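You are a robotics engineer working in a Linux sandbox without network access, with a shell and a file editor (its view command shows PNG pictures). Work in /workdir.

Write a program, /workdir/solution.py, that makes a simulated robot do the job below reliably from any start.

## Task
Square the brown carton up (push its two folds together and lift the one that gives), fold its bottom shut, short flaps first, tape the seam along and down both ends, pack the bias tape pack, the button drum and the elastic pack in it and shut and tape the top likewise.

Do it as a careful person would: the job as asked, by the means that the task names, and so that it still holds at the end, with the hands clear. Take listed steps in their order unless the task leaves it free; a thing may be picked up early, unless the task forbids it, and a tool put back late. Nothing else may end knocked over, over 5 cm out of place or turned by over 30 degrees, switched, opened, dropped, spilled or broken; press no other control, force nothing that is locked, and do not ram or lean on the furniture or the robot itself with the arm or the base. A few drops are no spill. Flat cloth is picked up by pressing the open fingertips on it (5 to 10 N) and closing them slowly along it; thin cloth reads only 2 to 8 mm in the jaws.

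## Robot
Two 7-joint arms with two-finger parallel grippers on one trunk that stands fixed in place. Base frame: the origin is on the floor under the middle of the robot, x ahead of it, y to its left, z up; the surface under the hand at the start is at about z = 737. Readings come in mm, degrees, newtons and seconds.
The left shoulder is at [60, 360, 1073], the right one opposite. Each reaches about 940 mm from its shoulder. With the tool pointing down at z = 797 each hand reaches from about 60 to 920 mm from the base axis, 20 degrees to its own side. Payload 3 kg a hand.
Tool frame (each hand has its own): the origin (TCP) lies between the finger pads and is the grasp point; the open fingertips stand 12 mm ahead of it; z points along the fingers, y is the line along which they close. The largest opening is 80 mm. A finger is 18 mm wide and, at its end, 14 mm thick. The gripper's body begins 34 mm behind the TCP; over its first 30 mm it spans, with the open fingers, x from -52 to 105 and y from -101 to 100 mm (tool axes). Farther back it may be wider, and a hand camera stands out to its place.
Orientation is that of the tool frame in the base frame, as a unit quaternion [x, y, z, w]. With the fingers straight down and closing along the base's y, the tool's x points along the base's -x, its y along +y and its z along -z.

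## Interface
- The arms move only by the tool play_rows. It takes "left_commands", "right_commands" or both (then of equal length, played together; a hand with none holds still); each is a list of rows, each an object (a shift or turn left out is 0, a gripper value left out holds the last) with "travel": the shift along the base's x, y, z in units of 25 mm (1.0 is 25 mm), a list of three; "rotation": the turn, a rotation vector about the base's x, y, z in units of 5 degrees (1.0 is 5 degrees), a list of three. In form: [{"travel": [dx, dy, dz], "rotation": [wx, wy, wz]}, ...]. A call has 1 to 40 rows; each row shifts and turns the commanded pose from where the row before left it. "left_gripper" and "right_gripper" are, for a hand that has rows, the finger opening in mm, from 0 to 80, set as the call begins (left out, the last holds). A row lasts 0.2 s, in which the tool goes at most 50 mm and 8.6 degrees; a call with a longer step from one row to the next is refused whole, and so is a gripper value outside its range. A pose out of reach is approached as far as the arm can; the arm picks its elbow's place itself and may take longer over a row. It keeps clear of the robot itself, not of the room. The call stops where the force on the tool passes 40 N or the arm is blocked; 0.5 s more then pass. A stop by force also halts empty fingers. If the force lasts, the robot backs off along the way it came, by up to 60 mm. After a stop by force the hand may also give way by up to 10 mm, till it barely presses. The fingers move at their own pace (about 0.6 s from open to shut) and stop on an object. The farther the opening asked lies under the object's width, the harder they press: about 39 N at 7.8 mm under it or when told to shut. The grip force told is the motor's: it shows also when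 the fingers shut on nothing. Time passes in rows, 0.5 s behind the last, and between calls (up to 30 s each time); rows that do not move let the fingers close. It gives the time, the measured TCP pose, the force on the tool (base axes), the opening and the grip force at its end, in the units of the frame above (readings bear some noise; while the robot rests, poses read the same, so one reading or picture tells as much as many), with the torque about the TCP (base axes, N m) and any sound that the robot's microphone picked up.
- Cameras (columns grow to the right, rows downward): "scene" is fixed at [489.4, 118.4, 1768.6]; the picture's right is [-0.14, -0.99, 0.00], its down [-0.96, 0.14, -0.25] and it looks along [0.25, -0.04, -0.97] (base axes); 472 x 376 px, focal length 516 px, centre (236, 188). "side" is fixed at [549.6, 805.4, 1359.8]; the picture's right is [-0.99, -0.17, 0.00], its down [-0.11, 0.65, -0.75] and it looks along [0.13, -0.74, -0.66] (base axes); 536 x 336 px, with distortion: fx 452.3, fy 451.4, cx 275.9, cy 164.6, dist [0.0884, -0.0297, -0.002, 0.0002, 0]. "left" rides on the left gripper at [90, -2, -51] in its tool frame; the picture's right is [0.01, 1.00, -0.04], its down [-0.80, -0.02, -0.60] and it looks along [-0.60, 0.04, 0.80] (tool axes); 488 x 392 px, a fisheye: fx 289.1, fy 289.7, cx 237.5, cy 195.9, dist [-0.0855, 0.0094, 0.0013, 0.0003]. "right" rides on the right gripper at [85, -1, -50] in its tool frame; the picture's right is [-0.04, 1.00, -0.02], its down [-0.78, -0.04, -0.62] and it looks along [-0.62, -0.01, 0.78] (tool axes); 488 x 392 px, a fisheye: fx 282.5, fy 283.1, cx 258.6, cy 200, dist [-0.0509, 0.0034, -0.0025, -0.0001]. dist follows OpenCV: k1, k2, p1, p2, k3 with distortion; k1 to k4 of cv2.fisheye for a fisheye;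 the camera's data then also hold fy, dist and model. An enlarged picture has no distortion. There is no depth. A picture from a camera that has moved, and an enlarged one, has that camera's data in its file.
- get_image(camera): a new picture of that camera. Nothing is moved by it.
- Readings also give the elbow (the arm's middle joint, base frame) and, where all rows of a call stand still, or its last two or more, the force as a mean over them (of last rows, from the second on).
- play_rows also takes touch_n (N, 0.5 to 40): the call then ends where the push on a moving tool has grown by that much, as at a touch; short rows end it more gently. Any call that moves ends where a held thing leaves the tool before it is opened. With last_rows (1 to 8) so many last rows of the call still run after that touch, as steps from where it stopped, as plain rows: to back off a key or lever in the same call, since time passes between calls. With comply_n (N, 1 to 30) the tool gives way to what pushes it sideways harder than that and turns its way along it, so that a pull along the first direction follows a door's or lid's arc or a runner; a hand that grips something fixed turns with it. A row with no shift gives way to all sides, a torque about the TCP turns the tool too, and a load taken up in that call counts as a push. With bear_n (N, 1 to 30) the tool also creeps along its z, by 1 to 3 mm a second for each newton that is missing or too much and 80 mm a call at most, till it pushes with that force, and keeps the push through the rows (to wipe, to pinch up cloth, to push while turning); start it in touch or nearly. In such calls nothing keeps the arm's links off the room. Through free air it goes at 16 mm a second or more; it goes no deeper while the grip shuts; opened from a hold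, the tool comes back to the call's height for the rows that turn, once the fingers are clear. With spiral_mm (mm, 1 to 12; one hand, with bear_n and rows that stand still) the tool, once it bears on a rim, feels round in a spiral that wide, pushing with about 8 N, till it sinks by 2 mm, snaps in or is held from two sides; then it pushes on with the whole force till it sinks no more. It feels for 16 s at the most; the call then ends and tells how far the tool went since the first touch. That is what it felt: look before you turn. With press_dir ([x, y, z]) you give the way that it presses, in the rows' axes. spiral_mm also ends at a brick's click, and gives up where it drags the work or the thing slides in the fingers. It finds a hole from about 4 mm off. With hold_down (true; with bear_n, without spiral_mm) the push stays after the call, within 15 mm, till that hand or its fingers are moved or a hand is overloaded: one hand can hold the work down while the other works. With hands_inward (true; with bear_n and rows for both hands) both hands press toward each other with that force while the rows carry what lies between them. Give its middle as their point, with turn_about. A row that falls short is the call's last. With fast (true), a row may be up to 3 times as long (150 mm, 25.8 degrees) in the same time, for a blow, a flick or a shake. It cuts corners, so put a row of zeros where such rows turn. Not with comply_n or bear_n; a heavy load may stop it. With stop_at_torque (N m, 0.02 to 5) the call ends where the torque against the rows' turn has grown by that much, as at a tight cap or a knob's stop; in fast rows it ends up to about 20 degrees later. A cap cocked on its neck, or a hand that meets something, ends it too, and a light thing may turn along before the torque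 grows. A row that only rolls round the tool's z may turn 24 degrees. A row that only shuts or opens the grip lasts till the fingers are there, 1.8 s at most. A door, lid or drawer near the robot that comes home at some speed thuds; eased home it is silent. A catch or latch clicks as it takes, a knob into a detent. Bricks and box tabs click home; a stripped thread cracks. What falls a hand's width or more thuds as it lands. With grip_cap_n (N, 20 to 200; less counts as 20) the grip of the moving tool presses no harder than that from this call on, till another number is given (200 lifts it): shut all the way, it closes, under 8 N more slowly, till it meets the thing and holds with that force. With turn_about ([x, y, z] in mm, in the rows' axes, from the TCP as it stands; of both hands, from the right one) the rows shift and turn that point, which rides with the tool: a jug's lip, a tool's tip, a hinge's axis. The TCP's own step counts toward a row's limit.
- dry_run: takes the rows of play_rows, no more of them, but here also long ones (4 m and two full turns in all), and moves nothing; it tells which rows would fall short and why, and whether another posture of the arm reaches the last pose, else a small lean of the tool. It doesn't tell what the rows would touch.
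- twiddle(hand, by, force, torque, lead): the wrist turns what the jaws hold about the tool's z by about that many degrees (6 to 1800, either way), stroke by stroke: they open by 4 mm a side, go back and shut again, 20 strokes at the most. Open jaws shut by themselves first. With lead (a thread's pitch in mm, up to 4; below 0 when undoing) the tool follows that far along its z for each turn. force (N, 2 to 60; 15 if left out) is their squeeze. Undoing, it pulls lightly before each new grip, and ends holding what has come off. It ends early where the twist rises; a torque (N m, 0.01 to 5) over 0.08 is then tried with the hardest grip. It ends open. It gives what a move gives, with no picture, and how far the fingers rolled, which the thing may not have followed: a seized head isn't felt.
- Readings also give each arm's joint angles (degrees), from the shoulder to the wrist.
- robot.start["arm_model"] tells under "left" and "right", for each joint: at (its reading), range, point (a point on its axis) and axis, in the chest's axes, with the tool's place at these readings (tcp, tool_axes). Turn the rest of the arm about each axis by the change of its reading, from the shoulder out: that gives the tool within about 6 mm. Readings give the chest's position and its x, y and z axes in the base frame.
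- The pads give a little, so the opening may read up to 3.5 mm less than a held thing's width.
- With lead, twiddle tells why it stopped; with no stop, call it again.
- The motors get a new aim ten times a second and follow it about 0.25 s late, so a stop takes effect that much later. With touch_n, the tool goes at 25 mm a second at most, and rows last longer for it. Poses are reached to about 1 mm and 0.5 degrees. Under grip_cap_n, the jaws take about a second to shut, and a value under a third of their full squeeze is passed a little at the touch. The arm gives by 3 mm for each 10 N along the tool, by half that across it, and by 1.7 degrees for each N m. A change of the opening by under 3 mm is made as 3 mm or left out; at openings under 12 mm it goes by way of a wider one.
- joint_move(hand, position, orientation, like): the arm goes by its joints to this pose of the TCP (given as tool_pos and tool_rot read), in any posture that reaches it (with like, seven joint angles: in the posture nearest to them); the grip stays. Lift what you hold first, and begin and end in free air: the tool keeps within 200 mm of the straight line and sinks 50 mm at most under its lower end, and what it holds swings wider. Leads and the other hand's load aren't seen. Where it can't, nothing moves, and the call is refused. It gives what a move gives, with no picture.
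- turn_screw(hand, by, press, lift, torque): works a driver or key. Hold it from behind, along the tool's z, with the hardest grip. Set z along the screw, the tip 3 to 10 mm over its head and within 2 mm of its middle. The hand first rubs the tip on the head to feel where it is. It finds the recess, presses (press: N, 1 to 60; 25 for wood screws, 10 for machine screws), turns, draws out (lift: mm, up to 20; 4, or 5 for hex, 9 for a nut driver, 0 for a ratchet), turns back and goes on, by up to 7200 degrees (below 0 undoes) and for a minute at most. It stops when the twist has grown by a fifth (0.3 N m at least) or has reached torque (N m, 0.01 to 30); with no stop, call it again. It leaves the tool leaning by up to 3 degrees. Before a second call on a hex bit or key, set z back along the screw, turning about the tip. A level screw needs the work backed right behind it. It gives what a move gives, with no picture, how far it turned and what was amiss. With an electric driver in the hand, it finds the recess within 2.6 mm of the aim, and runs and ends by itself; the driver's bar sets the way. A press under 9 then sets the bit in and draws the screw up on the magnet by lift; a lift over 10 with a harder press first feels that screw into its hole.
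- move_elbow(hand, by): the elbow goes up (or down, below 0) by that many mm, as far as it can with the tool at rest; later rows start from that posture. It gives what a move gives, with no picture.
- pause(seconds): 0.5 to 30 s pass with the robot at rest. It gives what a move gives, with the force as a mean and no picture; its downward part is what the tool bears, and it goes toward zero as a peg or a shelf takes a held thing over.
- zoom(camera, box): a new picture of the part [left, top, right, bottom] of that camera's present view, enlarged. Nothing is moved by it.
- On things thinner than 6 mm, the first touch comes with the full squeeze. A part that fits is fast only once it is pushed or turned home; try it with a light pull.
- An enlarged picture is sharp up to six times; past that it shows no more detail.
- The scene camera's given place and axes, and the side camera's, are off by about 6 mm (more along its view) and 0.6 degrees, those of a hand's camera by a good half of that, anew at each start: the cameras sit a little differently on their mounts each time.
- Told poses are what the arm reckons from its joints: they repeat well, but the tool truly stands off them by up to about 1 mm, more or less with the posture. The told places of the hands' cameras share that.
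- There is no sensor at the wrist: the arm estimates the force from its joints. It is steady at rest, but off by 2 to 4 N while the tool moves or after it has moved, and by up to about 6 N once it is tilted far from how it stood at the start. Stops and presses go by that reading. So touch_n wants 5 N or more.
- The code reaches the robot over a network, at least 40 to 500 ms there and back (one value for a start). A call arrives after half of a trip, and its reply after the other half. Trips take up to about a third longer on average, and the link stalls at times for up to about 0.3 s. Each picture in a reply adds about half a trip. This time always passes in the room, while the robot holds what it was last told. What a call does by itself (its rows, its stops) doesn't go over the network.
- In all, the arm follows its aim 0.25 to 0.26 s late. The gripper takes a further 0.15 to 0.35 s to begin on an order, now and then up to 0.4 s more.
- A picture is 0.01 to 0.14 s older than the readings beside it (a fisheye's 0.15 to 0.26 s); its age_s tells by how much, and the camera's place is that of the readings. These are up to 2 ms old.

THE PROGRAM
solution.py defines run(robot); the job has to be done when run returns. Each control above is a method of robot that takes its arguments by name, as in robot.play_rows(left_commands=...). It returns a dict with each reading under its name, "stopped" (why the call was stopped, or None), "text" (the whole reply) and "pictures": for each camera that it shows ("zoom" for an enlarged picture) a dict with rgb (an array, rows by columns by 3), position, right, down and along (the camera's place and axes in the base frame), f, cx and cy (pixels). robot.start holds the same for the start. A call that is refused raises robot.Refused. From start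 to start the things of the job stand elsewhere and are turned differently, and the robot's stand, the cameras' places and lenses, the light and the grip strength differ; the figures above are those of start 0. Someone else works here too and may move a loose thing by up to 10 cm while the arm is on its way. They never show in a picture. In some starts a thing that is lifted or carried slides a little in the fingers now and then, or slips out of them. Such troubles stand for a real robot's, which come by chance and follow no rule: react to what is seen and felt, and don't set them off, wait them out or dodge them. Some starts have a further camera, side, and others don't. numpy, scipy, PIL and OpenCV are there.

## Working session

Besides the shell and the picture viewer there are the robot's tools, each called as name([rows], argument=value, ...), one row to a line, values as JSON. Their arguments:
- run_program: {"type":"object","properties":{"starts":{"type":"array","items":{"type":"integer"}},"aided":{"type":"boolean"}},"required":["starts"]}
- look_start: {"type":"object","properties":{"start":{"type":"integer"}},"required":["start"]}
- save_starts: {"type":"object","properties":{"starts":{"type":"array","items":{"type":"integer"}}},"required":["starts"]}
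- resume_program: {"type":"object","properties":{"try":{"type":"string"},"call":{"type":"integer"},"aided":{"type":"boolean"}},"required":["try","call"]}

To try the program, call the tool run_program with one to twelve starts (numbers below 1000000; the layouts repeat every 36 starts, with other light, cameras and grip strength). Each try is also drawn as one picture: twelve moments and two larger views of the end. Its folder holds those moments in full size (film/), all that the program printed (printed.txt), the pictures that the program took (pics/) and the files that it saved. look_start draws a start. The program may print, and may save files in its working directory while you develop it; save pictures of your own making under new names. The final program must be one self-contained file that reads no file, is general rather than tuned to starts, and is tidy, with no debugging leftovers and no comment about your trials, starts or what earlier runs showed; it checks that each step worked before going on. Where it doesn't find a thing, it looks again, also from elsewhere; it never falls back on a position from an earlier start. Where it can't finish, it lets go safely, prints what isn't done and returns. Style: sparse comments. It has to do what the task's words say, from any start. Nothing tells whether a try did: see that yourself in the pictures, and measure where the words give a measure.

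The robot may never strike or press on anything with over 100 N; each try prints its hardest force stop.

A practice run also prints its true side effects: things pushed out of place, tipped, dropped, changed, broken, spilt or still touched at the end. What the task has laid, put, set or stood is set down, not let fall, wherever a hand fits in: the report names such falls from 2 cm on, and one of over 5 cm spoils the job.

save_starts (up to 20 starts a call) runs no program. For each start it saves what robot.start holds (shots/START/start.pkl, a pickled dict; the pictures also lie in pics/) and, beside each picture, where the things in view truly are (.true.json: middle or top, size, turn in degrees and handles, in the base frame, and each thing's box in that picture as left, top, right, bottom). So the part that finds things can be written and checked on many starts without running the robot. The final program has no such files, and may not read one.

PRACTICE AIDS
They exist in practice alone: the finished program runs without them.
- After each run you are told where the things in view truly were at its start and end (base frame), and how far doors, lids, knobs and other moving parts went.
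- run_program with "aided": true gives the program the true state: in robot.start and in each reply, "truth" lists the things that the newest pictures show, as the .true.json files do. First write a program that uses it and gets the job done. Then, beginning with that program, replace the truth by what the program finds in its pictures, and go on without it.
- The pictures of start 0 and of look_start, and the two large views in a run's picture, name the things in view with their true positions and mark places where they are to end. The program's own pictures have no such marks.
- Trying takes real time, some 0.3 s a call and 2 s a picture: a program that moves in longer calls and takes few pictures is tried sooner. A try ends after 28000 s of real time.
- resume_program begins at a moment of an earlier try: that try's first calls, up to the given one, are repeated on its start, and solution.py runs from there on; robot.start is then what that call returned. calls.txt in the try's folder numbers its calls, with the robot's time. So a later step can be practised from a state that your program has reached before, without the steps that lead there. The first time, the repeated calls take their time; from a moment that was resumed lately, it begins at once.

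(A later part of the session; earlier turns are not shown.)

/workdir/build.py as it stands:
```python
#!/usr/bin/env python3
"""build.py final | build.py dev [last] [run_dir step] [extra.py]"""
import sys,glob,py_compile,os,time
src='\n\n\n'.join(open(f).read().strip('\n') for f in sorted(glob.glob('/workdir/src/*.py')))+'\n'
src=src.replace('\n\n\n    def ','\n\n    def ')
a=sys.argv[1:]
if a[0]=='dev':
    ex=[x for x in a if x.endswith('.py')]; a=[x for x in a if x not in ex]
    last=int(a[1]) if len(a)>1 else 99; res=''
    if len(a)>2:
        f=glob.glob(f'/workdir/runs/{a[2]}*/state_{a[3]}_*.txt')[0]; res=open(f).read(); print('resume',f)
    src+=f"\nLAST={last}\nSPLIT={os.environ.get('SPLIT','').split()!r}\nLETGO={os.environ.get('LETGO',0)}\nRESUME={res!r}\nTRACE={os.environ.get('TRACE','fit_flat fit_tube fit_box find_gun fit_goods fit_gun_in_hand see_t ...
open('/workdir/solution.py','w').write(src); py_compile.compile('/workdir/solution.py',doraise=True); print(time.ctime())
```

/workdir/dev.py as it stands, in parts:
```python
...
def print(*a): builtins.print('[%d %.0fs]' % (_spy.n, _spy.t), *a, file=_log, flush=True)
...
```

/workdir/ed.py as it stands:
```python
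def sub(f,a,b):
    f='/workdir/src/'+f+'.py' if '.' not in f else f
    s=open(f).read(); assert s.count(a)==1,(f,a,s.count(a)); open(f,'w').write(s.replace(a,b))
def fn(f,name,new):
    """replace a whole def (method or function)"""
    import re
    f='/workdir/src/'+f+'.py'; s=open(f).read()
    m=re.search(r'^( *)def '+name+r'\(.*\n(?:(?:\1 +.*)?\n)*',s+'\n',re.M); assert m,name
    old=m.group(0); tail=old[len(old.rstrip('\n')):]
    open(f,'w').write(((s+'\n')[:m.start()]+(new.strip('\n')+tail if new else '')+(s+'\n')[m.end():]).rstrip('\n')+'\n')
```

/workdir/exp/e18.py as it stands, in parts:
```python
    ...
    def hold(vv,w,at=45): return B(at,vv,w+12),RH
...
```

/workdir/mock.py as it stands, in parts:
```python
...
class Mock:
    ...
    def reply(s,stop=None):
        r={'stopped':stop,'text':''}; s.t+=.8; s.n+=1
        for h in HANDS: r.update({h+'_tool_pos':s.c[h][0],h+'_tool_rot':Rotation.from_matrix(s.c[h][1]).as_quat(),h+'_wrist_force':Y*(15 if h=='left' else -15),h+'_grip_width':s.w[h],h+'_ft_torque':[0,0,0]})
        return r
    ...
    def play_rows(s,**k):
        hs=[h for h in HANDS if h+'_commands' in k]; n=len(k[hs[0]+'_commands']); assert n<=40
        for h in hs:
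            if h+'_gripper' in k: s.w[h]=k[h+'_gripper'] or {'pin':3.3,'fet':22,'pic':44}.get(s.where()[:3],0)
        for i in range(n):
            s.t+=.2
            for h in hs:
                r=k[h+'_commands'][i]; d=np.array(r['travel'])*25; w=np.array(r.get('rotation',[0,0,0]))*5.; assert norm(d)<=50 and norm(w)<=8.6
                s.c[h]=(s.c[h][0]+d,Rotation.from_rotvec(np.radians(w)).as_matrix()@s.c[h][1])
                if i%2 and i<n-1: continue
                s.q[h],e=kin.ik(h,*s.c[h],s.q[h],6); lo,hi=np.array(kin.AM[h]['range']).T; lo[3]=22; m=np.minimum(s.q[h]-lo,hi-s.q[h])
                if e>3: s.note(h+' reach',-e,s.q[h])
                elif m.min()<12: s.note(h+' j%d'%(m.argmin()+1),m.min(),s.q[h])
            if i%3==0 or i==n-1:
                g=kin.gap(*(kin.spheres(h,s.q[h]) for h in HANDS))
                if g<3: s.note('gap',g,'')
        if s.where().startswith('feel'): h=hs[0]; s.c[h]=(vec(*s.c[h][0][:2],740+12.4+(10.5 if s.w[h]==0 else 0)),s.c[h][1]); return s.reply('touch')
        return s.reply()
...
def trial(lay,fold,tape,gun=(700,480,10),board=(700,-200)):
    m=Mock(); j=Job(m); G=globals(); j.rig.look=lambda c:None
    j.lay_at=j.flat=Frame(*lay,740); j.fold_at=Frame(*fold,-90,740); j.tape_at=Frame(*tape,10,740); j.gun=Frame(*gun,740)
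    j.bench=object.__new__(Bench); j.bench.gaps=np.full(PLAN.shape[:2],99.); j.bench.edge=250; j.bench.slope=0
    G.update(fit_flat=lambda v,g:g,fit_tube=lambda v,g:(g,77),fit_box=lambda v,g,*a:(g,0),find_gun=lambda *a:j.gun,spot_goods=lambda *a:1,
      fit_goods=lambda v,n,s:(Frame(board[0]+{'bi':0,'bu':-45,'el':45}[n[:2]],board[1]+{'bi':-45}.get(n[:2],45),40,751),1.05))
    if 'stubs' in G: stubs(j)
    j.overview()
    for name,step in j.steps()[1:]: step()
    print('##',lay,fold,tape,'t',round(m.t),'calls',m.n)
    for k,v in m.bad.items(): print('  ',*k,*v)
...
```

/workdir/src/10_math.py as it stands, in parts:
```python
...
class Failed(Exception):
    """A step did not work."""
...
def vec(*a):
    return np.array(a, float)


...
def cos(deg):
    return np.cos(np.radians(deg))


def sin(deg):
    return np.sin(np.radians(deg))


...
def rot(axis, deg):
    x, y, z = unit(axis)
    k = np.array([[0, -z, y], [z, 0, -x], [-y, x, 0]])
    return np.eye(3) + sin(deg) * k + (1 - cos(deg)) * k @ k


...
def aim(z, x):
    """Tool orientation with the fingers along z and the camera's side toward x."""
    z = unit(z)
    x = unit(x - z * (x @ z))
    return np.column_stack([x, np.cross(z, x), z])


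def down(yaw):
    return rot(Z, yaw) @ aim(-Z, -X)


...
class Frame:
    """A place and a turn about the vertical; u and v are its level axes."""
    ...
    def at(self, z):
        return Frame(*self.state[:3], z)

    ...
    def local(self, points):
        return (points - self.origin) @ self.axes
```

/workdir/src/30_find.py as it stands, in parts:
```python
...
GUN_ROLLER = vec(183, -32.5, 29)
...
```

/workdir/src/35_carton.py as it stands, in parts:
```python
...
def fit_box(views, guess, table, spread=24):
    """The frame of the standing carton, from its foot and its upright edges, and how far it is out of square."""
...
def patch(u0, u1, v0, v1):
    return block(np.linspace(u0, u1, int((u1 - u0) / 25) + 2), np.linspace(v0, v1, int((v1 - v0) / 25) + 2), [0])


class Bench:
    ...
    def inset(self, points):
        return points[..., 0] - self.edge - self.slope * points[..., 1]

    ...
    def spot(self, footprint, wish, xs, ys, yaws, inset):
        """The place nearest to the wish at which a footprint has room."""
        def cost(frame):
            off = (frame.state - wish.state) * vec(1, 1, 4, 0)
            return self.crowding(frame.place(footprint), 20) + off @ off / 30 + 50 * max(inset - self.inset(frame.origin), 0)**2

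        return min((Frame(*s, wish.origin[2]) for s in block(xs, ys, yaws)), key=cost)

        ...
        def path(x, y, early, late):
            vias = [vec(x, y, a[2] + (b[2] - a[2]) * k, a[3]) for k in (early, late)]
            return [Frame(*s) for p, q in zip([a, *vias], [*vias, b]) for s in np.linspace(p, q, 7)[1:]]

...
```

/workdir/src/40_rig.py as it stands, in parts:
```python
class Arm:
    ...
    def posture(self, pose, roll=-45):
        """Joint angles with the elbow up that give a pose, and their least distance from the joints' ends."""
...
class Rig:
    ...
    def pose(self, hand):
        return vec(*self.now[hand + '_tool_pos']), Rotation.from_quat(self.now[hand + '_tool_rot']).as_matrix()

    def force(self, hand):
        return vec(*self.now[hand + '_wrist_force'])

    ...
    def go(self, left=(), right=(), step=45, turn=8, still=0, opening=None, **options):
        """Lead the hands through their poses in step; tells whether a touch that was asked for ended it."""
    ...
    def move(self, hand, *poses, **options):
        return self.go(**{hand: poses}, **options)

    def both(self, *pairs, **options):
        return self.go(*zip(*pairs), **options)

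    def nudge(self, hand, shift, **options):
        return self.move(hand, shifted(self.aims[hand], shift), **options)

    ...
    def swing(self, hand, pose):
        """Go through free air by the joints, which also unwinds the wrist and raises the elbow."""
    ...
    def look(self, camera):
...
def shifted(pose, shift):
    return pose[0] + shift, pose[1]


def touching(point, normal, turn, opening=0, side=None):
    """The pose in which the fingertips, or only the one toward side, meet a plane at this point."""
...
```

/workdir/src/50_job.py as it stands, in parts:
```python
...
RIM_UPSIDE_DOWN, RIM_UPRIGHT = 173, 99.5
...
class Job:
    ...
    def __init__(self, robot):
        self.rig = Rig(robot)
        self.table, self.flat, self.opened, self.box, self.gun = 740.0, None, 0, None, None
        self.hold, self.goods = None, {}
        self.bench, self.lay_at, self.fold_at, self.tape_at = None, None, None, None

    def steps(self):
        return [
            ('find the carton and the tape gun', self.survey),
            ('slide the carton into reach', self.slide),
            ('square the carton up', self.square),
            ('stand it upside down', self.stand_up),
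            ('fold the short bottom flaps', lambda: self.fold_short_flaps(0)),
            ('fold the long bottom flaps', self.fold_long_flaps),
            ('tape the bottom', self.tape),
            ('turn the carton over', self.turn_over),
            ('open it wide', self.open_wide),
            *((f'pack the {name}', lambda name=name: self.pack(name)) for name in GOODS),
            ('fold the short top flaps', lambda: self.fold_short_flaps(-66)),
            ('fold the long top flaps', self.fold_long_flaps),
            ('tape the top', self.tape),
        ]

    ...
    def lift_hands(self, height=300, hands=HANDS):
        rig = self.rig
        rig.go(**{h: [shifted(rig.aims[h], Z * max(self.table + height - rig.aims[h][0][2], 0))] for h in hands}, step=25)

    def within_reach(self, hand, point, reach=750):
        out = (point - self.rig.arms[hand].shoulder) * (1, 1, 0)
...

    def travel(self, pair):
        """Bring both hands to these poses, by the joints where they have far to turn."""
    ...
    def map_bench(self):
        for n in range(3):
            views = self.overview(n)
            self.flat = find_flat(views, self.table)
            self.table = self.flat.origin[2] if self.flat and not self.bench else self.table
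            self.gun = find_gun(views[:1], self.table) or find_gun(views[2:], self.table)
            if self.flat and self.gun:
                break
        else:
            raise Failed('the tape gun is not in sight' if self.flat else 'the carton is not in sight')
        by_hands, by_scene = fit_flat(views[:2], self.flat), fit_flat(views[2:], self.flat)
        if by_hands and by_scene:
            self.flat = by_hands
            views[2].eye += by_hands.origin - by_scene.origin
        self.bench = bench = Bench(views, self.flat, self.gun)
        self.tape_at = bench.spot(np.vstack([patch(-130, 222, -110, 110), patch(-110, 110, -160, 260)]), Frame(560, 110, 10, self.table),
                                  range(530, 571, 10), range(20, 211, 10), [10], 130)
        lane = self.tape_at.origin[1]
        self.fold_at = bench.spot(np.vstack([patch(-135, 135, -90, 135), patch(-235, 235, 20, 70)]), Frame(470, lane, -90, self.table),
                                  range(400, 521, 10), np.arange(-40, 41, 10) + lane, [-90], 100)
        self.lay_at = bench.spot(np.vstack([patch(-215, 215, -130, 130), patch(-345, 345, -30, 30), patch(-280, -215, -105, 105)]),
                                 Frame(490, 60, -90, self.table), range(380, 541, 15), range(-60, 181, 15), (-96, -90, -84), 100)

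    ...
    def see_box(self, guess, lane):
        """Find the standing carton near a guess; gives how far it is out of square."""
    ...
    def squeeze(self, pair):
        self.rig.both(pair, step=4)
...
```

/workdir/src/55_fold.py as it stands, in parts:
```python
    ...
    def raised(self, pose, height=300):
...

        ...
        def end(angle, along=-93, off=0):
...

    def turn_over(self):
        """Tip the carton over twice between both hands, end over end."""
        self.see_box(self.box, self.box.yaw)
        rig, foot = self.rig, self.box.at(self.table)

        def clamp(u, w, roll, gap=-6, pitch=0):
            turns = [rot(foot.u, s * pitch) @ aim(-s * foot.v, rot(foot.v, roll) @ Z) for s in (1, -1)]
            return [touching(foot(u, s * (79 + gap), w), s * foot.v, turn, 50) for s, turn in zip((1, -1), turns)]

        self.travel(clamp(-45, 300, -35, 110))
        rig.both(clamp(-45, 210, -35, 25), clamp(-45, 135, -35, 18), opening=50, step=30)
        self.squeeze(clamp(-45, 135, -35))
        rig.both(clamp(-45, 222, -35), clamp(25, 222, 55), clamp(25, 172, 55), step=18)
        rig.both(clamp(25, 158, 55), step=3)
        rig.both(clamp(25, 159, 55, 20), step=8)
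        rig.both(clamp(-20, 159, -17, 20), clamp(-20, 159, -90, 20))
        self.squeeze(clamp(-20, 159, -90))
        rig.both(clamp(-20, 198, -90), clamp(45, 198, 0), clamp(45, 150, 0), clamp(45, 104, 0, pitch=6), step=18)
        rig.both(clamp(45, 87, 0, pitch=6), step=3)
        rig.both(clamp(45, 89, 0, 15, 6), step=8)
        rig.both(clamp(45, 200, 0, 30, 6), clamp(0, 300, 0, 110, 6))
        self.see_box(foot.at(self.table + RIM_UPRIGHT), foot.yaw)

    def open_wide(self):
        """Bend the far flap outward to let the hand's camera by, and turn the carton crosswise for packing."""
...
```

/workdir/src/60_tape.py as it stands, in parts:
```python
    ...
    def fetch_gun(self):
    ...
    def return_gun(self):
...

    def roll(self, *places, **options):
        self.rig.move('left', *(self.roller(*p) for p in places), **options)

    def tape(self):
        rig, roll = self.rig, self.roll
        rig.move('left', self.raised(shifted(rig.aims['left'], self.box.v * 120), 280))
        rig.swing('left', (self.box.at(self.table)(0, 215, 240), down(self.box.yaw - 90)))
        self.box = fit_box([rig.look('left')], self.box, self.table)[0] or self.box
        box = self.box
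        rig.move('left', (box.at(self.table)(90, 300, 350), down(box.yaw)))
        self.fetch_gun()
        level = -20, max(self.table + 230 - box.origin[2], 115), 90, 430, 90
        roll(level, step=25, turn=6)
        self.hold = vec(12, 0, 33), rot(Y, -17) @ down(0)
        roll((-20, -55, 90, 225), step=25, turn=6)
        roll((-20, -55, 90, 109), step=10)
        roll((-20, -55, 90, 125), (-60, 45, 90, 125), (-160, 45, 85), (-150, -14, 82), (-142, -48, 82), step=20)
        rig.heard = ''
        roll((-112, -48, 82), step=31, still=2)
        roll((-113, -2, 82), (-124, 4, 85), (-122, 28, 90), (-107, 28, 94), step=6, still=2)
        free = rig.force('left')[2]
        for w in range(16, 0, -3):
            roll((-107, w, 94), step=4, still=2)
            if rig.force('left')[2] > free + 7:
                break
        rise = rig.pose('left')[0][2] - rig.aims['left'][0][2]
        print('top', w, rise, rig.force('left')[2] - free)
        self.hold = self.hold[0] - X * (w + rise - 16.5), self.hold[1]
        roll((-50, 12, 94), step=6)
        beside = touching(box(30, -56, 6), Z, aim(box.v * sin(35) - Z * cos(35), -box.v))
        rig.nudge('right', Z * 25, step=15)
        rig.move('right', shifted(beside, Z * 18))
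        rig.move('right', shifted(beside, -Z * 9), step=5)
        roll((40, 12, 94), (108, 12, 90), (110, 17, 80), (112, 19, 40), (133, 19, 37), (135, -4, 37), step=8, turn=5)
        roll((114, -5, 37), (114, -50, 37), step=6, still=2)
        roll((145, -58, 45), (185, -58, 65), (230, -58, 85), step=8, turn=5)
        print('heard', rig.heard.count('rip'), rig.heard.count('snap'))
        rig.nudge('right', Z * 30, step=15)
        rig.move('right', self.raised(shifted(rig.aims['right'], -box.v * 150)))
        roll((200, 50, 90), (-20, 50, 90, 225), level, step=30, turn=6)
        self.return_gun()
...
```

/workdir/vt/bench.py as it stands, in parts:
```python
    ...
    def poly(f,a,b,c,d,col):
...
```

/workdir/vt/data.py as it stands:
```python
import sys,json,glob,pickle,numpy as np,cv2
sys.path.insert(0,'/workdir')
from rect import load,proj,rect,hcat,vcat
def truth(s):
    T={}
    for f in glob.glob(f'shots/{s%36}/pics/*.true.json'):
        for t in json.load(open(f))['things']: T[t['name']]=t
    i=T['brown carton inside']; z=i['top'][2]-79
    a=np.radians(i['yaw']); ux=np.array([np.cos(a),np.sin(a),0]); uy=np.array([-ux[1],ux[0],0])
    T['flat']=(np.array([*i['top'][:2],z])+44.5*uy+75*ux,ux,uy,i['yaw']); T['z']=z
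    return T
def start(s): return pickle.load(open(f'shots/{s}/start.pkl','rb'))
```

```bash
cd /workdir && cat > /tmp/e.py <<'E'
import sys; sys.path.insert(0,'/workdir')
from ed import *
fn('60_tape','roller','''
    def roller(self, u, w, steep, v=0, splay=0):
        """The left hand's pose that puts the gun's roller at this place, with the gun pointing down so steeply."""
        ahead = -self.box.u * cos(steep) - Z * sin(steep)
        gun = rot(self.box.u, splay) @ np.column_stack([ahead, np.cross(self.box.v, ahead), self.box.v])
        return self.box(u, v, w) + gun @ (self.hold[0] - GUN_ROLLER), gun @ self.hold[1]
''')
fn('60_tape','roll','''
    def roll(self, *places, **options):
        """Lead the roller through these places; gives how often the tape was heard to unwind."""
        before = self.rig.heard.count('rip')
        self.rig.move('left', *(self.roller(*p) for p in places), **options)
        return self.rig.heard.count('rip') - before

    def beside_seam(self, height):
        return touching(self.box(30, -56, 6 + height), Z, aim(self.box.v * sin(35) - Z * cos(35), -self.box.v))

    def tape_near_end(self):
        roll = self.roll
        roll((-160, 45, 88), (-150, -14, 92), (-142, -39, 92), step=20)
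        for depth in (112, 106, 100):
            if roll((-depth, -39, 92), step=43, still=2):
                break
            roll((-142, -39, 92), step=20)
        else:
            raise Failed('the tape does not take on the near end')
        roll((-depth, -2, 92), (-124, 4, 92), (-122, 28, 92), (-107, 28, 94), step=6, still=2)

    def tape_seam(self):
        rig, roll = self.rig, self.roll
        free = rig.force('left')[2]
        for w in range(16, 0, -3):
            roll((-107, w, 94), step=4, still=2)
            if rig.force('left')[2] > free + 7:
                break
        rise = rig.pose('left')[0][2] - rig.aims['left'][0][2]
        print('top', w, rise, rig.force('left')[2] - free)
        self.hold = self.hold[0] - X * (w + rise - 16.5), self.hold[1]
        if not roll((-50, 12, 94), step=6):
            raise Failed('the tape does not take on the seam')
        rig.nudge('right', Z * 25, step=15)
        rig.move('right', self.beside_seam(18))
        rig.move('right', self.beside_seam(-9), step=5)
        if roll((40, 12, 94), (108, 12, 90), step=8, turn=5) < 4:
            raise Failed('the tape does not run along the seam')

    def tape_far_end(self):
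        """Push the carton nearer with the roller, so that the gun has room to lie low, and roll down the far end."""
        rig, roll = self.rig, self.roll
        roll((110, 17, 80), (112, 19, 40), (133, 19, 37), (138, -4, 37), (138, -20, 37), step=8, turn=5)
        rig.move('right', self.beside_seam(18), step=10)
        way = min(self.box.origin[0] - 405, self.bench.inset(self.box.origin) - 70) / self.box.u[0]
        self.box = Frame(*self.box(-way, 0, 0)[:2], *self.box.state[2:])
        rig.both((self.roller(125, -20, 37), self.beside_seam(18)), step=6)
        rig.move('right', self.beside_seam(-10), step=5)
        low = 14 if self.box.origin[2] < self.table + 130 else 8
        low += np.clip(rig.arms['left'].posture(self.roller(140, -2, low), 60)[0][6] % 360 - 117, 0, 12)
        roll((142, -10, 37), (142, -2, low), step=10, turn=5)
        for depth in (113, 106, 100):
            roll((depth, -2, low), (depth, -12, low), step=6)
            taken = roll((depth, -43, low), step=4, still=1)
            roll((142, -43, low), step=10)
            if taken:
                return
            roll((142, -2, low), step=15)
        raise Failed('the tape does not take on the far end')
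''')
fn('60_tape','tape','''
    def tape(self):
        rig, roll = self.rig, self.roll
        rig.move('left', self.raised(shifted(rig.aims['left'], self.box.v * 120), 280))
        rig.swing('left', (self.box.at(self.table)(0, 215, 240), down(self.box.yaw - 90)))
        self.box = fit_box([rig.look('left')], self.box, self.table)[0] or self.box
        rig.move('left', (self.box.at(self.table)(150, 270, 350), down(10)))
        self.fetch_gun()
        level = 70, max(self.table + 230 - self.box.origin[2], 115), 110, 420, 90
        roll(level, step=25, turn=6)
        self.hold = vec(12, 0, 33), rot(Y, -17) @ down(0)
        roll((20, -55, 90, 225), step=25, turn=6)
        roll((20, -55, 90, 109), step=10)
        roll((20, -55, 90, 125), (-40, 45, 90, 125), step=20)
        rig.heard = ''
        self.tape_near_end()
        self.tape_seam()
        self.tape_far_end()
        roll((175, -50, 45), (240, -50, 85), step=12, turn=6)
        print('heard', rig.heard.count('rip'), rig.heard.count('snap'))
        rig.nudge('right', Z * 30, step=15)
        rig.move('right', self.raised(shifted(rig.aims['right'], -self.box.v * 150)))
        roll((240, 50, 90), (200, 50, 90, 200), (210, *level[1:]), step=30, turn=6)
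        self.return_gun()
        self.lift_hands()
''')
fn('55_fold','turn_over','''
    def turn_over(self):
        """Tip the carton over twice between both hands, end over end."""
        self.see_box(self.box, 10)
        rig, start, foot = self.rig, self.box.at(self.table), self.turn_at.at(self.table)

        def clamp(at, u, w, roll, gap=-6, pitch=0):
            turns = [rot(at.u, s * pitch) @ aim(-s * at.v, rot(at.v, roll) @ Z) for s in (1, -1)]
            return [touching(at(u, s * (79 + gap), w), s * at.v, turn, 50) for s, turn in zip((1, -1), turns)]

        self.travel(clamp(start, 30, 300, -35, 70))
        rig.both(clamp(start, 0, 210, -35, 25), clamp(start, -45, 135, -35, 18), opening=50, step=30)
        self.squeeze(clamp(start, -45, 135, -35))
        rig.both(clamp(start, -45, 160, -35), clamp(foot, -45, 222, -35), clamp(foot, 25, 222, 55), clamp(foot, 25, 172, 55), step=18)
        rig.both(clamp(foot, 25, 158, 55), step=3)
        rig.both(clamp(foot, 25, 159, 55, 20), step=8)
        rig.both(clamp(foot, -20, 159, -17, 20), clamp(foot, -20, 159, -90, 20))
        self.squeeze(clamp(foot, -20, 159, -90))
        rig.both(clamp(foot, -20, 198, -90), clamp(foot, 45, 198, 0), clamp(foot, 45, 150, 0), clamp(foot, 45, 104, 0, pitch=6), step=18)
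        rig.both(clamp(foot, 45, 87, 0, pitch=6), step=3)
        rig.both(clamp(foot, 45, 89, 0, 15, 6), step=8)
        rig.both(clamp(foot, 45, 200, 0, 30, 6), clamp(foot, 0, 300, 0, 110, 6))
        self.see_box(foot.at(self.table + RIM_UPRIGHT), foot.yaw)
''')
sub('50_job','''        self.tape_at = bench.spot(np.vstack([patch(-130, 222, -110, 110), patch(-110, 110, -160, 260)]), Frame(560, 110, 10, self.table),
                                  range(530, 571, 10), range(20, 211, 10), [10], 130)
        lane = self.tape_at.origin[1]
''','''        self.tape_at = bench.spot(np.vstack([patch(-260, 130, -100, 100), patch(130, 225, 20, 120), patch(-20, 60, 100, 220)]),
                                  Frame(540, 120, 27, self.table), range(520, 561, 10), range(50, 201, 10), [27], 130)
        lane = self.tape_at.origin[1]
        self.turn_at = bench.spot(np.vstack([patch(-130, 130, -100, 160), patch(-70, 70, -200, 200)]), Frame(520, lane - 20, 10, self.table),
                                  range(480, 561, 10), np.arange(-80, 41, 10) + lane, [10], 130)
''')
sub('50_job','self.bench, self.lay_at, self.fold_at, self.tape_at = None, None, None, None','self.bench, self.lay_at, self.fold_at, self.tape_at, self.turn_at = None, None, None, None, None')
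sub('mock.py',"j.tape_at=Frame(*tape,10,740);","j.tape_at=Frame(*tape,27,740); j.turn_at=Frame(tape[0]-20,tape[1]-20,10,740);")
sub('mock.py',"h+'_ft_torque':[0,0,0]})","h+'_ft_torque':[0,0,0],h+'_joint angles':s.q[h]})")
sub('mock.py',"'text':''}","'text':'heard: rip, rip, rip, rip, snap'}")
sub('mock.py',"j.bench.edge=250","j.bench.edge=320")
E
python3 /tmp/e.py && time python3 mock.py "[((485,60,-90),(470,110),(540,120)),((485,60,-90),(470,50),(530,50)),((485,60,-90),(470,190),(540,200))]"; cat vt/bench.py
```

```text
top 1 4.547473508864641e-13 0.0
heard 92 23
top 1 4.547473508864641e-13 0.0
heard 92 23
## (485, 60, -90) (470, 110) (540, 120) t 711 calls 262
   fold_long_flaps:879 left j4 10 [  7. -33.   3. 164.  52.  38.  -2.]
   tape:1038 left j4 8 [  6. -36.   1. 166.  49.  39.  -2.]
   tape:1044 left j7 3 [  9. -32.   0. 155. -19.  63. 116.]
   tape:1046 left j7 3 [  8. -27.  -1. 161. -17.  49. 116.]
   tape:1046 left j4 5 [ 36. -35. -47. 169.  40.  28.  67.]
   tape:1047 left j4 6 [ 42. -49. -59. 168.  59.  35.  54.]
   tape:1048 left j4 6 [ 67. -60. -53. 168.  85.   8.  44.]
   tape_near_end:988 left j4 7 [ 55. -56. -33. 167.  80.  16.  66.]
   tape_far_end:1018 left j7 11 [ 27.  36. -40.  99. 103.  92. 108.]
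   tape_far_end:1026 left j7 0 [ 27.  33. -33. 116. 106.  96. 119.]
   tape_far_end:1028 left j7 0 [ 27.  32. -32. 117. 106.  96. 119.]
   tape_far_end:1029 left j7 3 [ 27.  31. -30. 121. 106.  95. 116.]
   tape_far_end:1030 left j7 3 [ 23.  37. -27. 114. 106.  96. 116.]
   tape:1053 left j7 7 [ 24.  35. -28. 116. 105.  94. 112.]
   turn_over:897 left jm -137 [-2.440827830350921, -42.92911395962546, -0.9326018326008023, 174.0, 108.59230515536126, 74.74224749850661, 1.4682399535144555]
   turn_over:898 left reach -126 [  8. -35.  -9. 174. 111.  71.  -7.]
   turn_over:899 left reach -6 [ 19.  16.  -4. 174. 132.  98. -42.]
   turn_over:899 left j4 0 [ 20.  16.  -3. 174. 134.  97. -41.]
   turn_over:900 left j4 0 [ 21.  12.  -0. 174. 137.  94. -39.]
   pick:1105 right j7 11 [  15.   31.    3.   90.   -8.   48. -198.]
   fold_long_flaps:880 gap -7 
   fold_long_flaps:881 gap -7 
   fold_long_flaps:882 gap 1 
   tape:1044 left reach -9 [ 11. -26.  -2. 160. -23.  53. 119.]
   tape:1057 left j4 10 [ 19. -34. -27. 164.  36.  39.  76.]
   tape:1057 left j7 9 [ -8. -30.  15. 163. -12.  50. 110.]
top 1 4.547473508864641e-13 0.0
heard 92 23
top 1 4.547473508864641e-13 0.0
heard 92 23
## (485, 60, -90) (470, 50) (530, 50) t 710 calls 262
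   fold_long_flaps:879 left j4 10 [ 23. -31.   2. 164.  52.  28.   9.]
   fold_long_flaps:879 gap -3 
   fold_long_flaps:880 gap -12 
   tape:1038 left j4 7 [ 23. -35.  -1. 167.  49.  29.   9.]
   tape:1044 left j7 5 [ 25. -16. -14. 153. -30.  48. 114.]
   tape:1044 left reach -32 [  9. -24.  11. 158. -14.  55. 119.]
   tape:1046 left j7 0 [  4. -27.  15. 160.  -6.  50. 119.]
   tape:1046 left j4 3 [ 30. -42. -28. 171.  63.  32.  66.]
   tape:1047 left j4 5 [ 42. -42. -43. 169.  86.  35.  42.]
   tape_near_end:988 left j5 2 [ 66. -10. -16. 153. 162.  37.   6.]
   tape_far_end:1026 left j7 0 [ 20.  30. -16. 115. 106.  85. 119.]
   tape_far_end:1028 left j7 1 [ 20.  30. -16. 116. 106.  85. 118.]
   tape_far_end:1029 left j7 4 [ 20.  29. -14. 120. 107.  84. 115.]
   tape_far_end:1030 left j7 4 [ 16.  35. -13. 113. 106.  85. 115.]
   tape:1053 left j7 8 [ 17.  33. -13. 115. 106.  83. 111.]
   tape:1057 left j7 5 [-10. -29.  29. 160.  -3.  52. 114.]
   turn_over:897 left jm -81 [17.767198677804895, -37.40404519802837, -0.7984299853085436, 174.0, 127.44612646486216, 64.69864762186847, -6.5302832127621855]
   turn_over:898 left reach -66 [ 29. -30. -11. 174. 130.  65. -16.]
   turn_over:898 left j4 0 [ 37.   1.  -8. 174. 145.  86. -32.]
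   turn_over:899 left j4 3 [ 37.  16.  -3. 171. 152.  96. -38.]
   turn_over:900 left j4 5 [ 32.   8.   1. 169. 148.  87. -34.]
   fold_long_flaps:881 gap -12 
   fold_long_flaps:882 gap -2 
   tape:1048 left j4 11 [ 63. -39. -37. 163. 118.  22.  28.]
   tape_near_end:988 left j4 12 [ 64. -37. -35. 162. 124.  23.  25.]
   tape_near_end:990 left j5 9 [ 63.  -5. -19. 153. 155.  43.  10.]
   tape_near_end:995 left j5 9 [ 64. -13. -17. 152. 155.  34.  11.]
   tape_seam:1001 left j5 10 [ 61. -11. -16. 152. 154.  36.   9.]
   tape_seam:1007 left j5 11 [ 61. -10. -16. 151. 153.  36.  10.]
   tape:1057 left j4 10 [ 15. -32.  -7. 164.  34.  37.  88.]
top 1 4.547473508864641e-13 0.0
heard 92 23
top 1 4.547473508864641e-13 0.0
heard 92 23
## (485, 60, -90) (470, 190) (540, 200) t 715 calls 263
   fold_long_flaps:882 right j4 12 [  34.   63.   23.   34.  -18.   88. -155.]
   fold_long_flaps:882 right reach -49 [  28.   64.   24.   34.    1.   99. -123.]
   fold_long_flaps:883 right reach -41 [  30.   66.   27.   34.    1.   98. -117.]
   tape:1038 left j4 10 [-12. -35.   2. 164.  47.  50. -14.]
   tape:1047 left j4 12 [ 40. -44. -64. 162.  55.  43.  54.]
   tape:1048 left j4 3 [ 39. -53. -50. 171.  62.  32.  59.]
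   tape_near_end:988 left j4 1 [ 49. -56. -44. 173.  78.  22.  54.]
   tape_near_end:990 left j4 8 [ 48. -34. -24. 166. 119.  32.  30.]
   tape_near_end:995 left j4 8 [ 64. -36. -40. 166. 126.  27.  16.]
   tape_seam:1001 left j4 9 [ 66. -35. -44. 165. 125.  27.  13.]
   tape_seam:1007 left j4 10 [ 67. -34. -46. 164. 124.  29.  12.]
   tape_seam:1009 right reach -41 [  32.   68.   28.   34.   -0.   94. -115.]
   tape_seam:1010 right reach -720 [ 56.  99.  30.   6.   7. 133. -83.]
   tape_far_end:1018 left j7 11 [ 24.  41. -48.  96. 104. 103. 108.]
   tape_far_end:1026 left j7 0 [ 26.  37. -42. 114. 104. 107. 119.]
   tape_far_end:1028 left j7 0 [ 26.  37. -42. 115. 103. 106. 119.]
   tape_far_end:1029 left j7 3 [ 27.  35. -41. 119. 102. 105. 116.]
   tape_far_end:1030 left j7 3 [ 22.  41. -37. 113. 104. 106. 116.]
   tape:1053 left j7 8 [ 23.  39. -38. 114. 102. 104. 111.]
   turn_over:897 left jm -59 [-29.400862294067842, -32.98109486651347, 0.03607585618858122, 174.0, 88.05341643093573, 91.36200147008786, -0.4781819600187305]
   turn_over:898 left reach -69 [-28. -29.   2. 174.  91.  90.  -6.]
   turn_over:898 left j4 0 [-22.  16.   8. 174. 103.  90. -45.]
   turn_over:899 left j4 0 [-21.  16.   9. 174. 104.  90. -45.]
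   turn_over:900 left reach -12 [-20.  12.  13. 174. 111.  90. -42.]
   turn_over:900 left j4 4 [-21.   5.  12. 170. 102.  88. -30.]
   pick:1105 right j7 5 [  29.   32.  -13.   90.    3.   48. -204.]
   pick:1106 right j7 6 [  26.   34.   -9.   92.    1.   44. -203.]
   pick:1112 right j7 9 [  20.   41.   -3.   93.   -4.   37. -200.]
   pick:1113 right j7 11 [  18.   42.   -1.   92.   -6.   35. -198.]
   fold_long_flaps:879 left j4 11 [ -9. -33.   3. 163.  49.  48. -12.]
   fold_long_flaps:880 gap -3 
   fold_long_flaps:881 gap -3 
   fold_long_flaps:883 gap 1 
   tape:1044 left j7 7 [  2. -27.  -8. 161. -29.  50. 112.]
   tape:1046 left j7 12 [  1. -27.  -9. 162. -23.  47. 107.]
   tape:1046 left j4 10 [ 21. -31. -45. 164.  20.  38.  72.]
   tape_seam:1010 gap -34 
   tape_seam:1011 right reach -737 [ 56.  99.  28.   6.   6. 139. -81.]
   tape_seam:1011 gap -45 
   tape_seam:1012 gap -52 
   tape_far_end:1019 right reach -643 [ 51.  99.  25.   6.   9. 133. -78.]
   tape_far_end:1022 right reach -708 [ 56.  99.  19.   6.  19. 159. -61.]
   tape_far_end:1023 right reach -700 [ 56.  99.  18.   6.  20. 159. -60.]
   tape:1053 gap 2 
   tape:1055 right reach -675 [ 54.  99.  17.   6.  25. 157. -56.]
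   tape:1055 gap 1 
   tape:1056 right reach -794 [ 46.  99.  17.   6.  30. 172. -52.]
   tape:1056 gap -19 
   tape:1057 gap -18 
   tape:1057 left j4 11 [ -8. -29.   1. 163. -23.  48. 105.]
   lift_hands:586 right reach -742 [ 41.  99.  17.   6.  31. 171. -56.]
from data import *
import time
exec(open('solution.py').read())
np.set_printoptions(precision=1,suppress=True,linewidth=200)
ims=[]
for s in range(36,48):
    vs=[View(load(f'runs/034_start{s}/pics/{n}.png')) for n in ('003_left','004_right','002_scene')]
    j=object.__new__(Job); j.table=740.; j.bench=None; j.overview=lambda n=0:vs
    t0=time.time(); j.map_bench(); t1=time.time(); r=j.bench.route(j.flat,j.lay_at)
    print(s,j.flat.state,'edge',round(j.bench.edge),round(j.bench.slope,2),j.lay_at.state[:3],j.fold_at.state[:2],j.tape_at.state[:2],round(t1-t0,1),round(time.time()-t1,1))
    im=np.dstack([(j.bench.gaps>0)*200*(j.bench.inset(PLAN)>0)+40]*3).astype(np.uint8)
    def poly(f,a,b,c,d,col):
        p=((f.place(np.array([(a,c,0),(b,c,0),(b,d,0),(a,d,0)],float))-PLAN[0,0])[:,1::-1]/4).astype(np.int32); cv2.polylines(im,[p],True,col)
    for f in [j.flat]+r[2::3]: poly(f,-185,185,-127,127,(0,160,0))
    poly(j.lay_at,-345,345,-25,25,(0,0,255)); poly(j.fold_at,-114,114,-79,79,(255,0,0)); poly(j.tape_at,-114,222,-79,79,(255,0,255))
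    im=im[::-1,::-1].copy(); cv2.putText(im,str(s),(5,15),0,.5,(0,0,255)); ims.append(im)
cv2.imwrite('m.png',vcat([hcat(ims[i:i+4]) for i in (0,4,8)]))
real	0m8.841s
user	0m8.777s
sys	0m0.086s
```

```bash
cd /workdir && cat > /tmp/e.py <<'E'
import sys; sys.path.insert(0,'/workdir')
from ed import *
sub('60_tape','''        low = 14 if self.box.origin[2] < self.table + 130 else 8
        low += np.clip(rig.arms['left'].posture(self.roller(140, -2, low), 60)[0][6] % 360 - 117, 0, 12)
        roll((142, -10, 37), (142, -2, low), step=10, turn=5)
''','''        roll((138, -10, 37), (138, -2, 24), step=10, turn=5, still=1)
        low = np.clip(24 - (rig.arms['left'].high[6] - rig.now['left_joint angles'][6]), 12, 24)
''')
sub('60_tape','min(self.box.origin[0] - 405, self.bench.inset(self.box.origin) - 70)','min(self.box.origin[0] - 385, self.bench.inset(self.box.origin) - 65)')
sub('60_tape','''        for depth in (113, 106, 100):
            roll((depth, -2, low), (depth, -12, low), step=6)
            taken = roll((depth, -43, low), step=4, still=1)
            roll((142, -43, low), step=10)
            if taken:
                return
            roll((142, -2, low), step=15)
''','''        for depth in (113, 106, 100):
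            roll((138, -2, low), (depth, -2, low), (depth, -12, low), step=6, turn=5)
            if roll((depth, -43, low), (138, -43, low), step=5):
                return
''')
sub('60_tape','''        rig.move('left', (self.box.at(self.table)(150, 270, 350), down(10)))''','''        rig.move('left', (self.box.at(self.table)(110, 290, 350), down(10)))''')
sub('60_tape','level = 70, max(self.table + 230 - self.box.origin[2], 115), 110, 420, 90','level = 30, max(self.table + 230 - self.box.origin[2], 115), 100, 430, 90')
sub('60_tape','(210, *level[1:])','(200, *level[1:])')
fn('55_fold','turn_over','''
    def shove(self, goal):
        """Push the shut carton away along its seam, as far as a goal."""
        rig, box = self.rig, self.box
        way = box.local(goal.origin)[0]
        if way < 20:
            return

        def behind(u, w):
            return box(u - 123, 0, w), down(box.yaw)

        rig.go([(self.within_reach('left', box(way, 300, 130)), rig.aims['left'][1])], [behind(-22, 110), behind(-22, 45)], opening=80)
        rig.move('right', behind(-22, -14), behind(way, -14), behind(way - 12, -14), step=9)
        rig.move('right', behind(way - 12, 110))
        self.box = Frame(*box(way, 0, 0)[:2], *box.state[2:])

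    def turn_over(self):
        """Tip the carton over twice between both hands, end over end."""
        self.shove(self.turn_at)
        self.see_box(self.box, self.box.yaw)
        rig, start, foot = self.rig, self.box.at(self.table), self.turn_at.at(self.table)

        def clamp(u, w, roll, gap=-6, pitch=0, at=foot):
            turns = [rot(at.u, s * pitch) @ aim(-s * at.v, rot(at.v, roll) @ Z) for s in (1, -1)]
            return [touching(at(u, s * (79 + gap), w), s * at.v, turn, 50) for s, turn in zip((1, -1), turns)]

        self.travel(clamp(0, 300, -35, 90, at=start))
        rig.both(clamp(-45, 210, -35, 25, at=start), clamp(-45, 135, -35, 18, at=start), opening=50, step=30)
        self.squeeze(clamp(-45, 135, -35, at=start))
        rig.both(clamp(-45, 222, -35, at=start), clamp(25, 222, 55), clamp(25, 172, 55), step=18)
        rig.both(clamp(25, 158, 55), step=3)
        rig.both(clamp(25, 159, 55, 20), step=8)
        rig.both(clamp(-20, 159, -17, 20), clamp(-20, 159, -90, 20))
        self.squeeze(clamp(-20, 159, -90))
        rig.both(clamp(-20, 198, -90), clamp(45, 198, 0), clamp(45, 150, 0), clamp(45, 104, 0, pitch=6), step=18)
        rig.both(clamp(45, 87, 0, pitch=6), step=3)
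        rig.both(clamp(45, 89, 0, 15, 6), step=8)
        rig.both(clamp(45, 200, 0, 30, 6), clamp(0, 300, 0, 90, 6))
        self.see_box(foot.at(self.table + RIM_UPRIGHT), foot.yaw)
''')
sub('50_job','Frame(540, 120, 27, self.table), range(520, 561, 10), range(50, 201, 10), [27], 130)','Frame(550, 100, 14, self.table), range(530, 571, 10), range(20, 191, 10), [14], 130)')
sub('50_job','Frame(520, lane - 20, 10, self.table),\n                                  range(480, 561, 10), np.arange(-80, 41, 10) + lane','Frame(530, lane, 10, self.table),\n                                  range(500, 561, 10), np.arange(-60, 41, 10) + lane')
sub('mock.py',"j.tape_at=Frame(*tape,27,740); j.turn_at=Frame(tape[0]-20,tape[1]-20,10,740);","j.tape_at=Frame(*tape,14,740); j.turn_at=Frame(tape[0]-30,tape[1],10,740);")
sub('mock.py',"elif m.min()<12:","elif m.min()<8:")
E
python3 /tmp/e.py && time python3 mock.py "[((485,60,-90),(470,110),(550,100)),((485,60,-90),(470,20),(530,20)),((485,60,-90),(470,190),(530,190)),((485,60,-90),(470,190),(570,190))]" | grep -v "^top\|^heard"
```

```text
## (485, 60, -90) (470, 110) (550, 100) t 723 calls 264
   tape:1056 left j7 4 [ 15. -22.  -7. 147. -23.  61. 115.]
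   tape:1058 left j7 4 [ 17. -17. -11. 152. -21.  48. 115.]
   tape_far_end:1034 left j7 5 [ 24.  47. -35.  79. 102.  99. 114.]
   tape_far_end:1038 left j7 8 [ 23.  49. -34.  80. 102.  98. 111.]
   tape_far_end:1043 left j7 2 [ 29.  35. -31. 108.  99. 100. 117.]
   tape_far_end:1044 left j7 5 [ 27.  40. -28. 107. 100. 100. 114.]
   tape:1056 left reach -4 [ 19. -16. -12. 151. -27.  52. 119.]
   tape:1069 left j7 5 [  6. -17.  -1. 152. -23.  49. 114.]
## (485, 60, -90) (470, 20) (530, 20) t 725 calls 265
   tape:1056 left j7 2 [ 30. -12. -16. 148. -29.  49. 117.]
   tape:1056 left reach -44 [ 24. -16.  -4. 151. -22.  55. 119.]
   tape:1058 left j7 0 [ 15. -23.   3. 148. -12.  60. 119.]
   tape_far_end:1034 left j7 6 [ 27.  42. -28.  84. 100.  89. 113.]
   tape_far_end:1040 left j7 8 [ 33.  29. -24. 110. 100.  87. 111.]
   tape_far_end:1043 left j7 2 [ 30.  33. -22. 108. 101.  90. 117.]
   tape_far_end:1044 left j7 5 [ 27.  38. -20. 105. 102.  90. 114.]
   tape:1069 left j7 3 [  3. -20.  13. 145. -13.  61. 116.]
   fold_long_flaps:880 gap 3 
   fold_long_flaps:881 gap 3 
   tape:1058 left reach -17 [ 17. -17.  -0. 152. -15.  50. 119.]
   tape:1069 left reach -7 [  4. -14.  11. 149. -17.  52. 119.]
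   return_gun:980 left j7 7 [  1. -12.  11. 148. -20.  48. 112.]
## (485, 60, -90) (470, 190) (530, 190) t 722 calls 264
   tape_near_end:1004 left j4 0 [ 36. -53. -16. 174.  85.  41.  63.]
   tape_near_end:1004 left reach -14 [ 37. -49. -18. 174.  90.  40.  52.]
   tape_near_end:1006 left j4 5 [ 38. -37. -25. 169.  91.  45.  43.]
   tape_near_end:1011 left j4 3 [ 48. -37. -34. 171.  94.  41.  36.]
   tape_seam:1017 left j4 5 [ 49. -33. -37. 169.  95.  42.  31.]
   tape_seam:1023 left j4 6 [ 49. -32. -38. 168.  95.  43.  31.]
   tape_far_end:1043 left j7 2 [ 21.  37. -33. 107.  93. 108. 117.]
   tape_far_end:1044 left j7 5 [ 19.  42. -31. 105.  94. 108. 114.]
   pick:1117 right j7 4 [  29.   32.  -14.   90.    4.   48. -205.]
   pick:1118 right j7 6 [  27.   34.  -10.   92.    2.   44. -203.]
## (485, 60, -90) (470, 190) (570, 190) t 725 calls 264
   fold_long_flaps:882 right j4 5 [  31.   67.   21.   27.   -8.   95. -134.]
   fold_long_flaps:882 right reach -7 [  29.   66.   20.   29.    1.   96. -123.]
   fold_long_flaps:883 right reach -29 [  28.   69.   30.   38.   -0.   86. -107.]
   tape_near_end:1004 left j4 6 [ 42. -40. -25. 168.  90.  41.  48.]
   tape_seam:1025 right reach -32 [  28.   67.   30.   38.   -0.   88. -106.]
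   tape_seam:1026 right j4 -4 [  32.   82.   29.   18.    1.   89. -103.]
   tape_far_end:1034 left j7 3 [ 13.  53. -34.  70. 100. 105. 116.]
   tape_far_end:1038 left j7 6 [ 12.  54. -33.  70. 100. 105. 113.]
   tape_far_end:1043 left j7 2 [ 22.  37. -33. 108.  94. 107. 117.]
   tape_far_end:1044 left j7 5 [ 20.  42. -31. 105.  95. 107. 114.]
   pick:1117 right j7 5 [  27.   32.  -12.   90.    2.   48. -204.]
   pick:1118 right j7 7 [  25.   34.   -8.   92.    0.   44. -202.]
   tape_seam:1026 right reach -870 [ 61.  99.  31.   6.   6. 139. -76.]
   tape_seam:1026 gap -25 
   tape_seam:1027 right reach -886 [ 61.  99.  28.   6.   4. 147. -73.]
   tape_seam:1027 gap -36 
   tape_seam:1028 gap -30 
   tape_far_end:1035 right reach -721 [ 51.  99.  24.   6.   6. 138. -70.]
   tape_far_end:1038 right reach -751 [ 60.  99.  17.   6.  18. 163. -46.]
   tape_far_end:1039 right reach -746 [ 59.  99.  16.   6.  18. 162. -45.]
   tape:1067 right reach -721 [ 57.  99.  14.   6.  23. 161. -41.]
   tape:1068 right reach -865 [ 53.  99.  17.   6.  31. 178. -32.]
   tape:1068 gap -4 
   tape:1069 gap 2 
   lift_hands:586 right reach -827 [ 49.  99.  15.   6.  31. 178. -37.]
real	0m12.229s
user	0m11.793s
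sys	0m0.146s
```

```bash
cd /workdir && cat > /tmp/e.py <<'E'
import sys; sys.path.insert(0,'/workdir')
from ed import *
sub('60_tape','115), 100, 430, 90','115), 118, 430, 90')
sub('60_tape','level = 30,','level = 70,')
sub('60_tape','(200, *level[1:])','(240, *level[1:])')
sub('50_job','range(530, 571, 10), range(20, 191, 10), [14]','range(540, 561, 10), range(20, 161, 10), [14]')
sub('vt/bench.py','poly(j.tape_at,-114,222,-79,79,(255,0,255))','poly(j.tape_at,-270,222,-79,79,(255,0,255)); poly(j.turn_at,-70,70,-200,200,(0,200,255))')
sub('vt/bench.py','j.tape_at.state[:2],','j.tape_at.state[:2],j.turn_at.state[:2],')
sub('vt/bench.py',"    for f in [j.flat]+r[2::3]: poly(f,-185,185,-127,127,(0,160,0))\n","")
E
python3 /tmp/e.py && python3 mock.py "[((485,60,-90),(470,20),(540,20)),((485,60,-90),(470,190),(540,160)),((485,60,-90),(470,190),(560,160))]" | grep -v "^top\|^heard\|far_end.*j7"; ./build.py final; PYTHONPATH=vt python3 vt/bench.py
```

```text
## (485, 60, -90) (470, 20) (540, 20) t 725 calls 265
   tape:1056 left j7 7 [ 25. -21. -10. 156. -29.  49. 112.]
## (485, 60, -90) (470, 190) (540, 160) t 720 calls 264
   tape_near_end:1004 left j4 4 [ 57. -32. -36. 170. 108.  39.  25.]
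   tape_near_end:1011 left j4 7 [ 57. -33. -37. 167. 102.  38.  32.]
   pick:1117 right j7 4 [  29.   32.  -13.   90.    4.   48. -205.]
   pick:1118 right j7 6 [  26.   34.  -10.   92.    2.   44. -203.]
## (485, 60, -90) (470, 190) (560, 160) t 722 calls 264
   tape_near_end:1004 left j4 7 [ 56. -27. -36. 167. 107.  43.  26.]
   pick:1117 right j7 5 [  28.   32.  -12.   90.    3.   48. -204.]
   pick:1118 right j7 6 [  25.   34.   -9.   92.    1.   44. -203.]
Mon Jan  4 12:51:31 2027Traceback (most recent call last):
  File "/workdir/vt/bench.py", line 1, in <module>
    from data import *
  File "/workdir/vt/data.py", line 1, in <module>
    import sys,json,glob,pickle,numpy as np,cv2
ModuleNotFoundError: No module named 'cv2'
```

View /workdir/m.png

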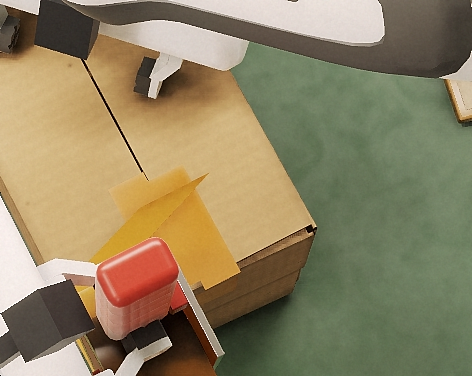

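```bash
cd /workdir && python3 vt/bench.py
```

```text
36 [671.  196.4 268.  735.6] edge 359 0.07 [485.  60. -96.] [470. 100.] [550. 100.] [520. 120.] 1.8 0.1
37 [607.1  70.3 263.8 747. ] edge 254 0.08 [380.  15. -90.] [470.  70.] [550.  90.] [530.  90.] 1.8 0.1
38 [598.9 207.  182.5 734.6] edge 303 -0.07 [455.  60. -96.] [470. 100.] [550. 100.] [530. 110.] 1.7 0.1
39 [678.9 211.7 255.6 744.7] edge 348 0.02 [470.  60. -96.] [470. 100.] [550. 100.] [530. 120.] 1.7 0.1
40 [573.9 151.7 266.  740.4] edge 266 0.12 [395. 165. -96.] [400. 140.] [550. 100.] [550. 140.] 1.8 0.1
41 [686.4 146.3 286.5 739.4] edge 384 -0.08 [485.  60. -90.] [480. 100.] [550. 100.] [530. 100.] 1.8 0.1
42 [641.2 136.  265.9 749.5] edge 284 0.1 [425.  75. -96.] [460. 100.] [550. 100.] [500. 140.] 1.8 0.1
43 [693.9 169.5 255.7 737.3] edge 383 0.05 [485.  45. -90.] [490. 100.] [550. 100.] [530. 100.] 1.7 0.1
44 [521.9 275.  187.3 740.5] edge 304 -0.1 [380. 180. -96.] [400. 180.] [540. 160.] [500. 200.] 1.7 0.1
45 [637.7 105.  278.2 750.5] edge 284 -0.1 [380.  30. -90.] [430.  80.] [550. 100.] [520. 110.] 1.7 0.1
46 [585.7  37.2 258.8 737.1] edge 283 -0.02 [455.  75. -96.] [470. 100.] [550. 100.] [530. 100.] 1.7 0.1
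47 [670.5 222.9 266.2 748.5] edge 354 -0.07 [485.  60. -90.] [470. 100.] [550. 100.] [530. 100.] 1.8 0.1
```

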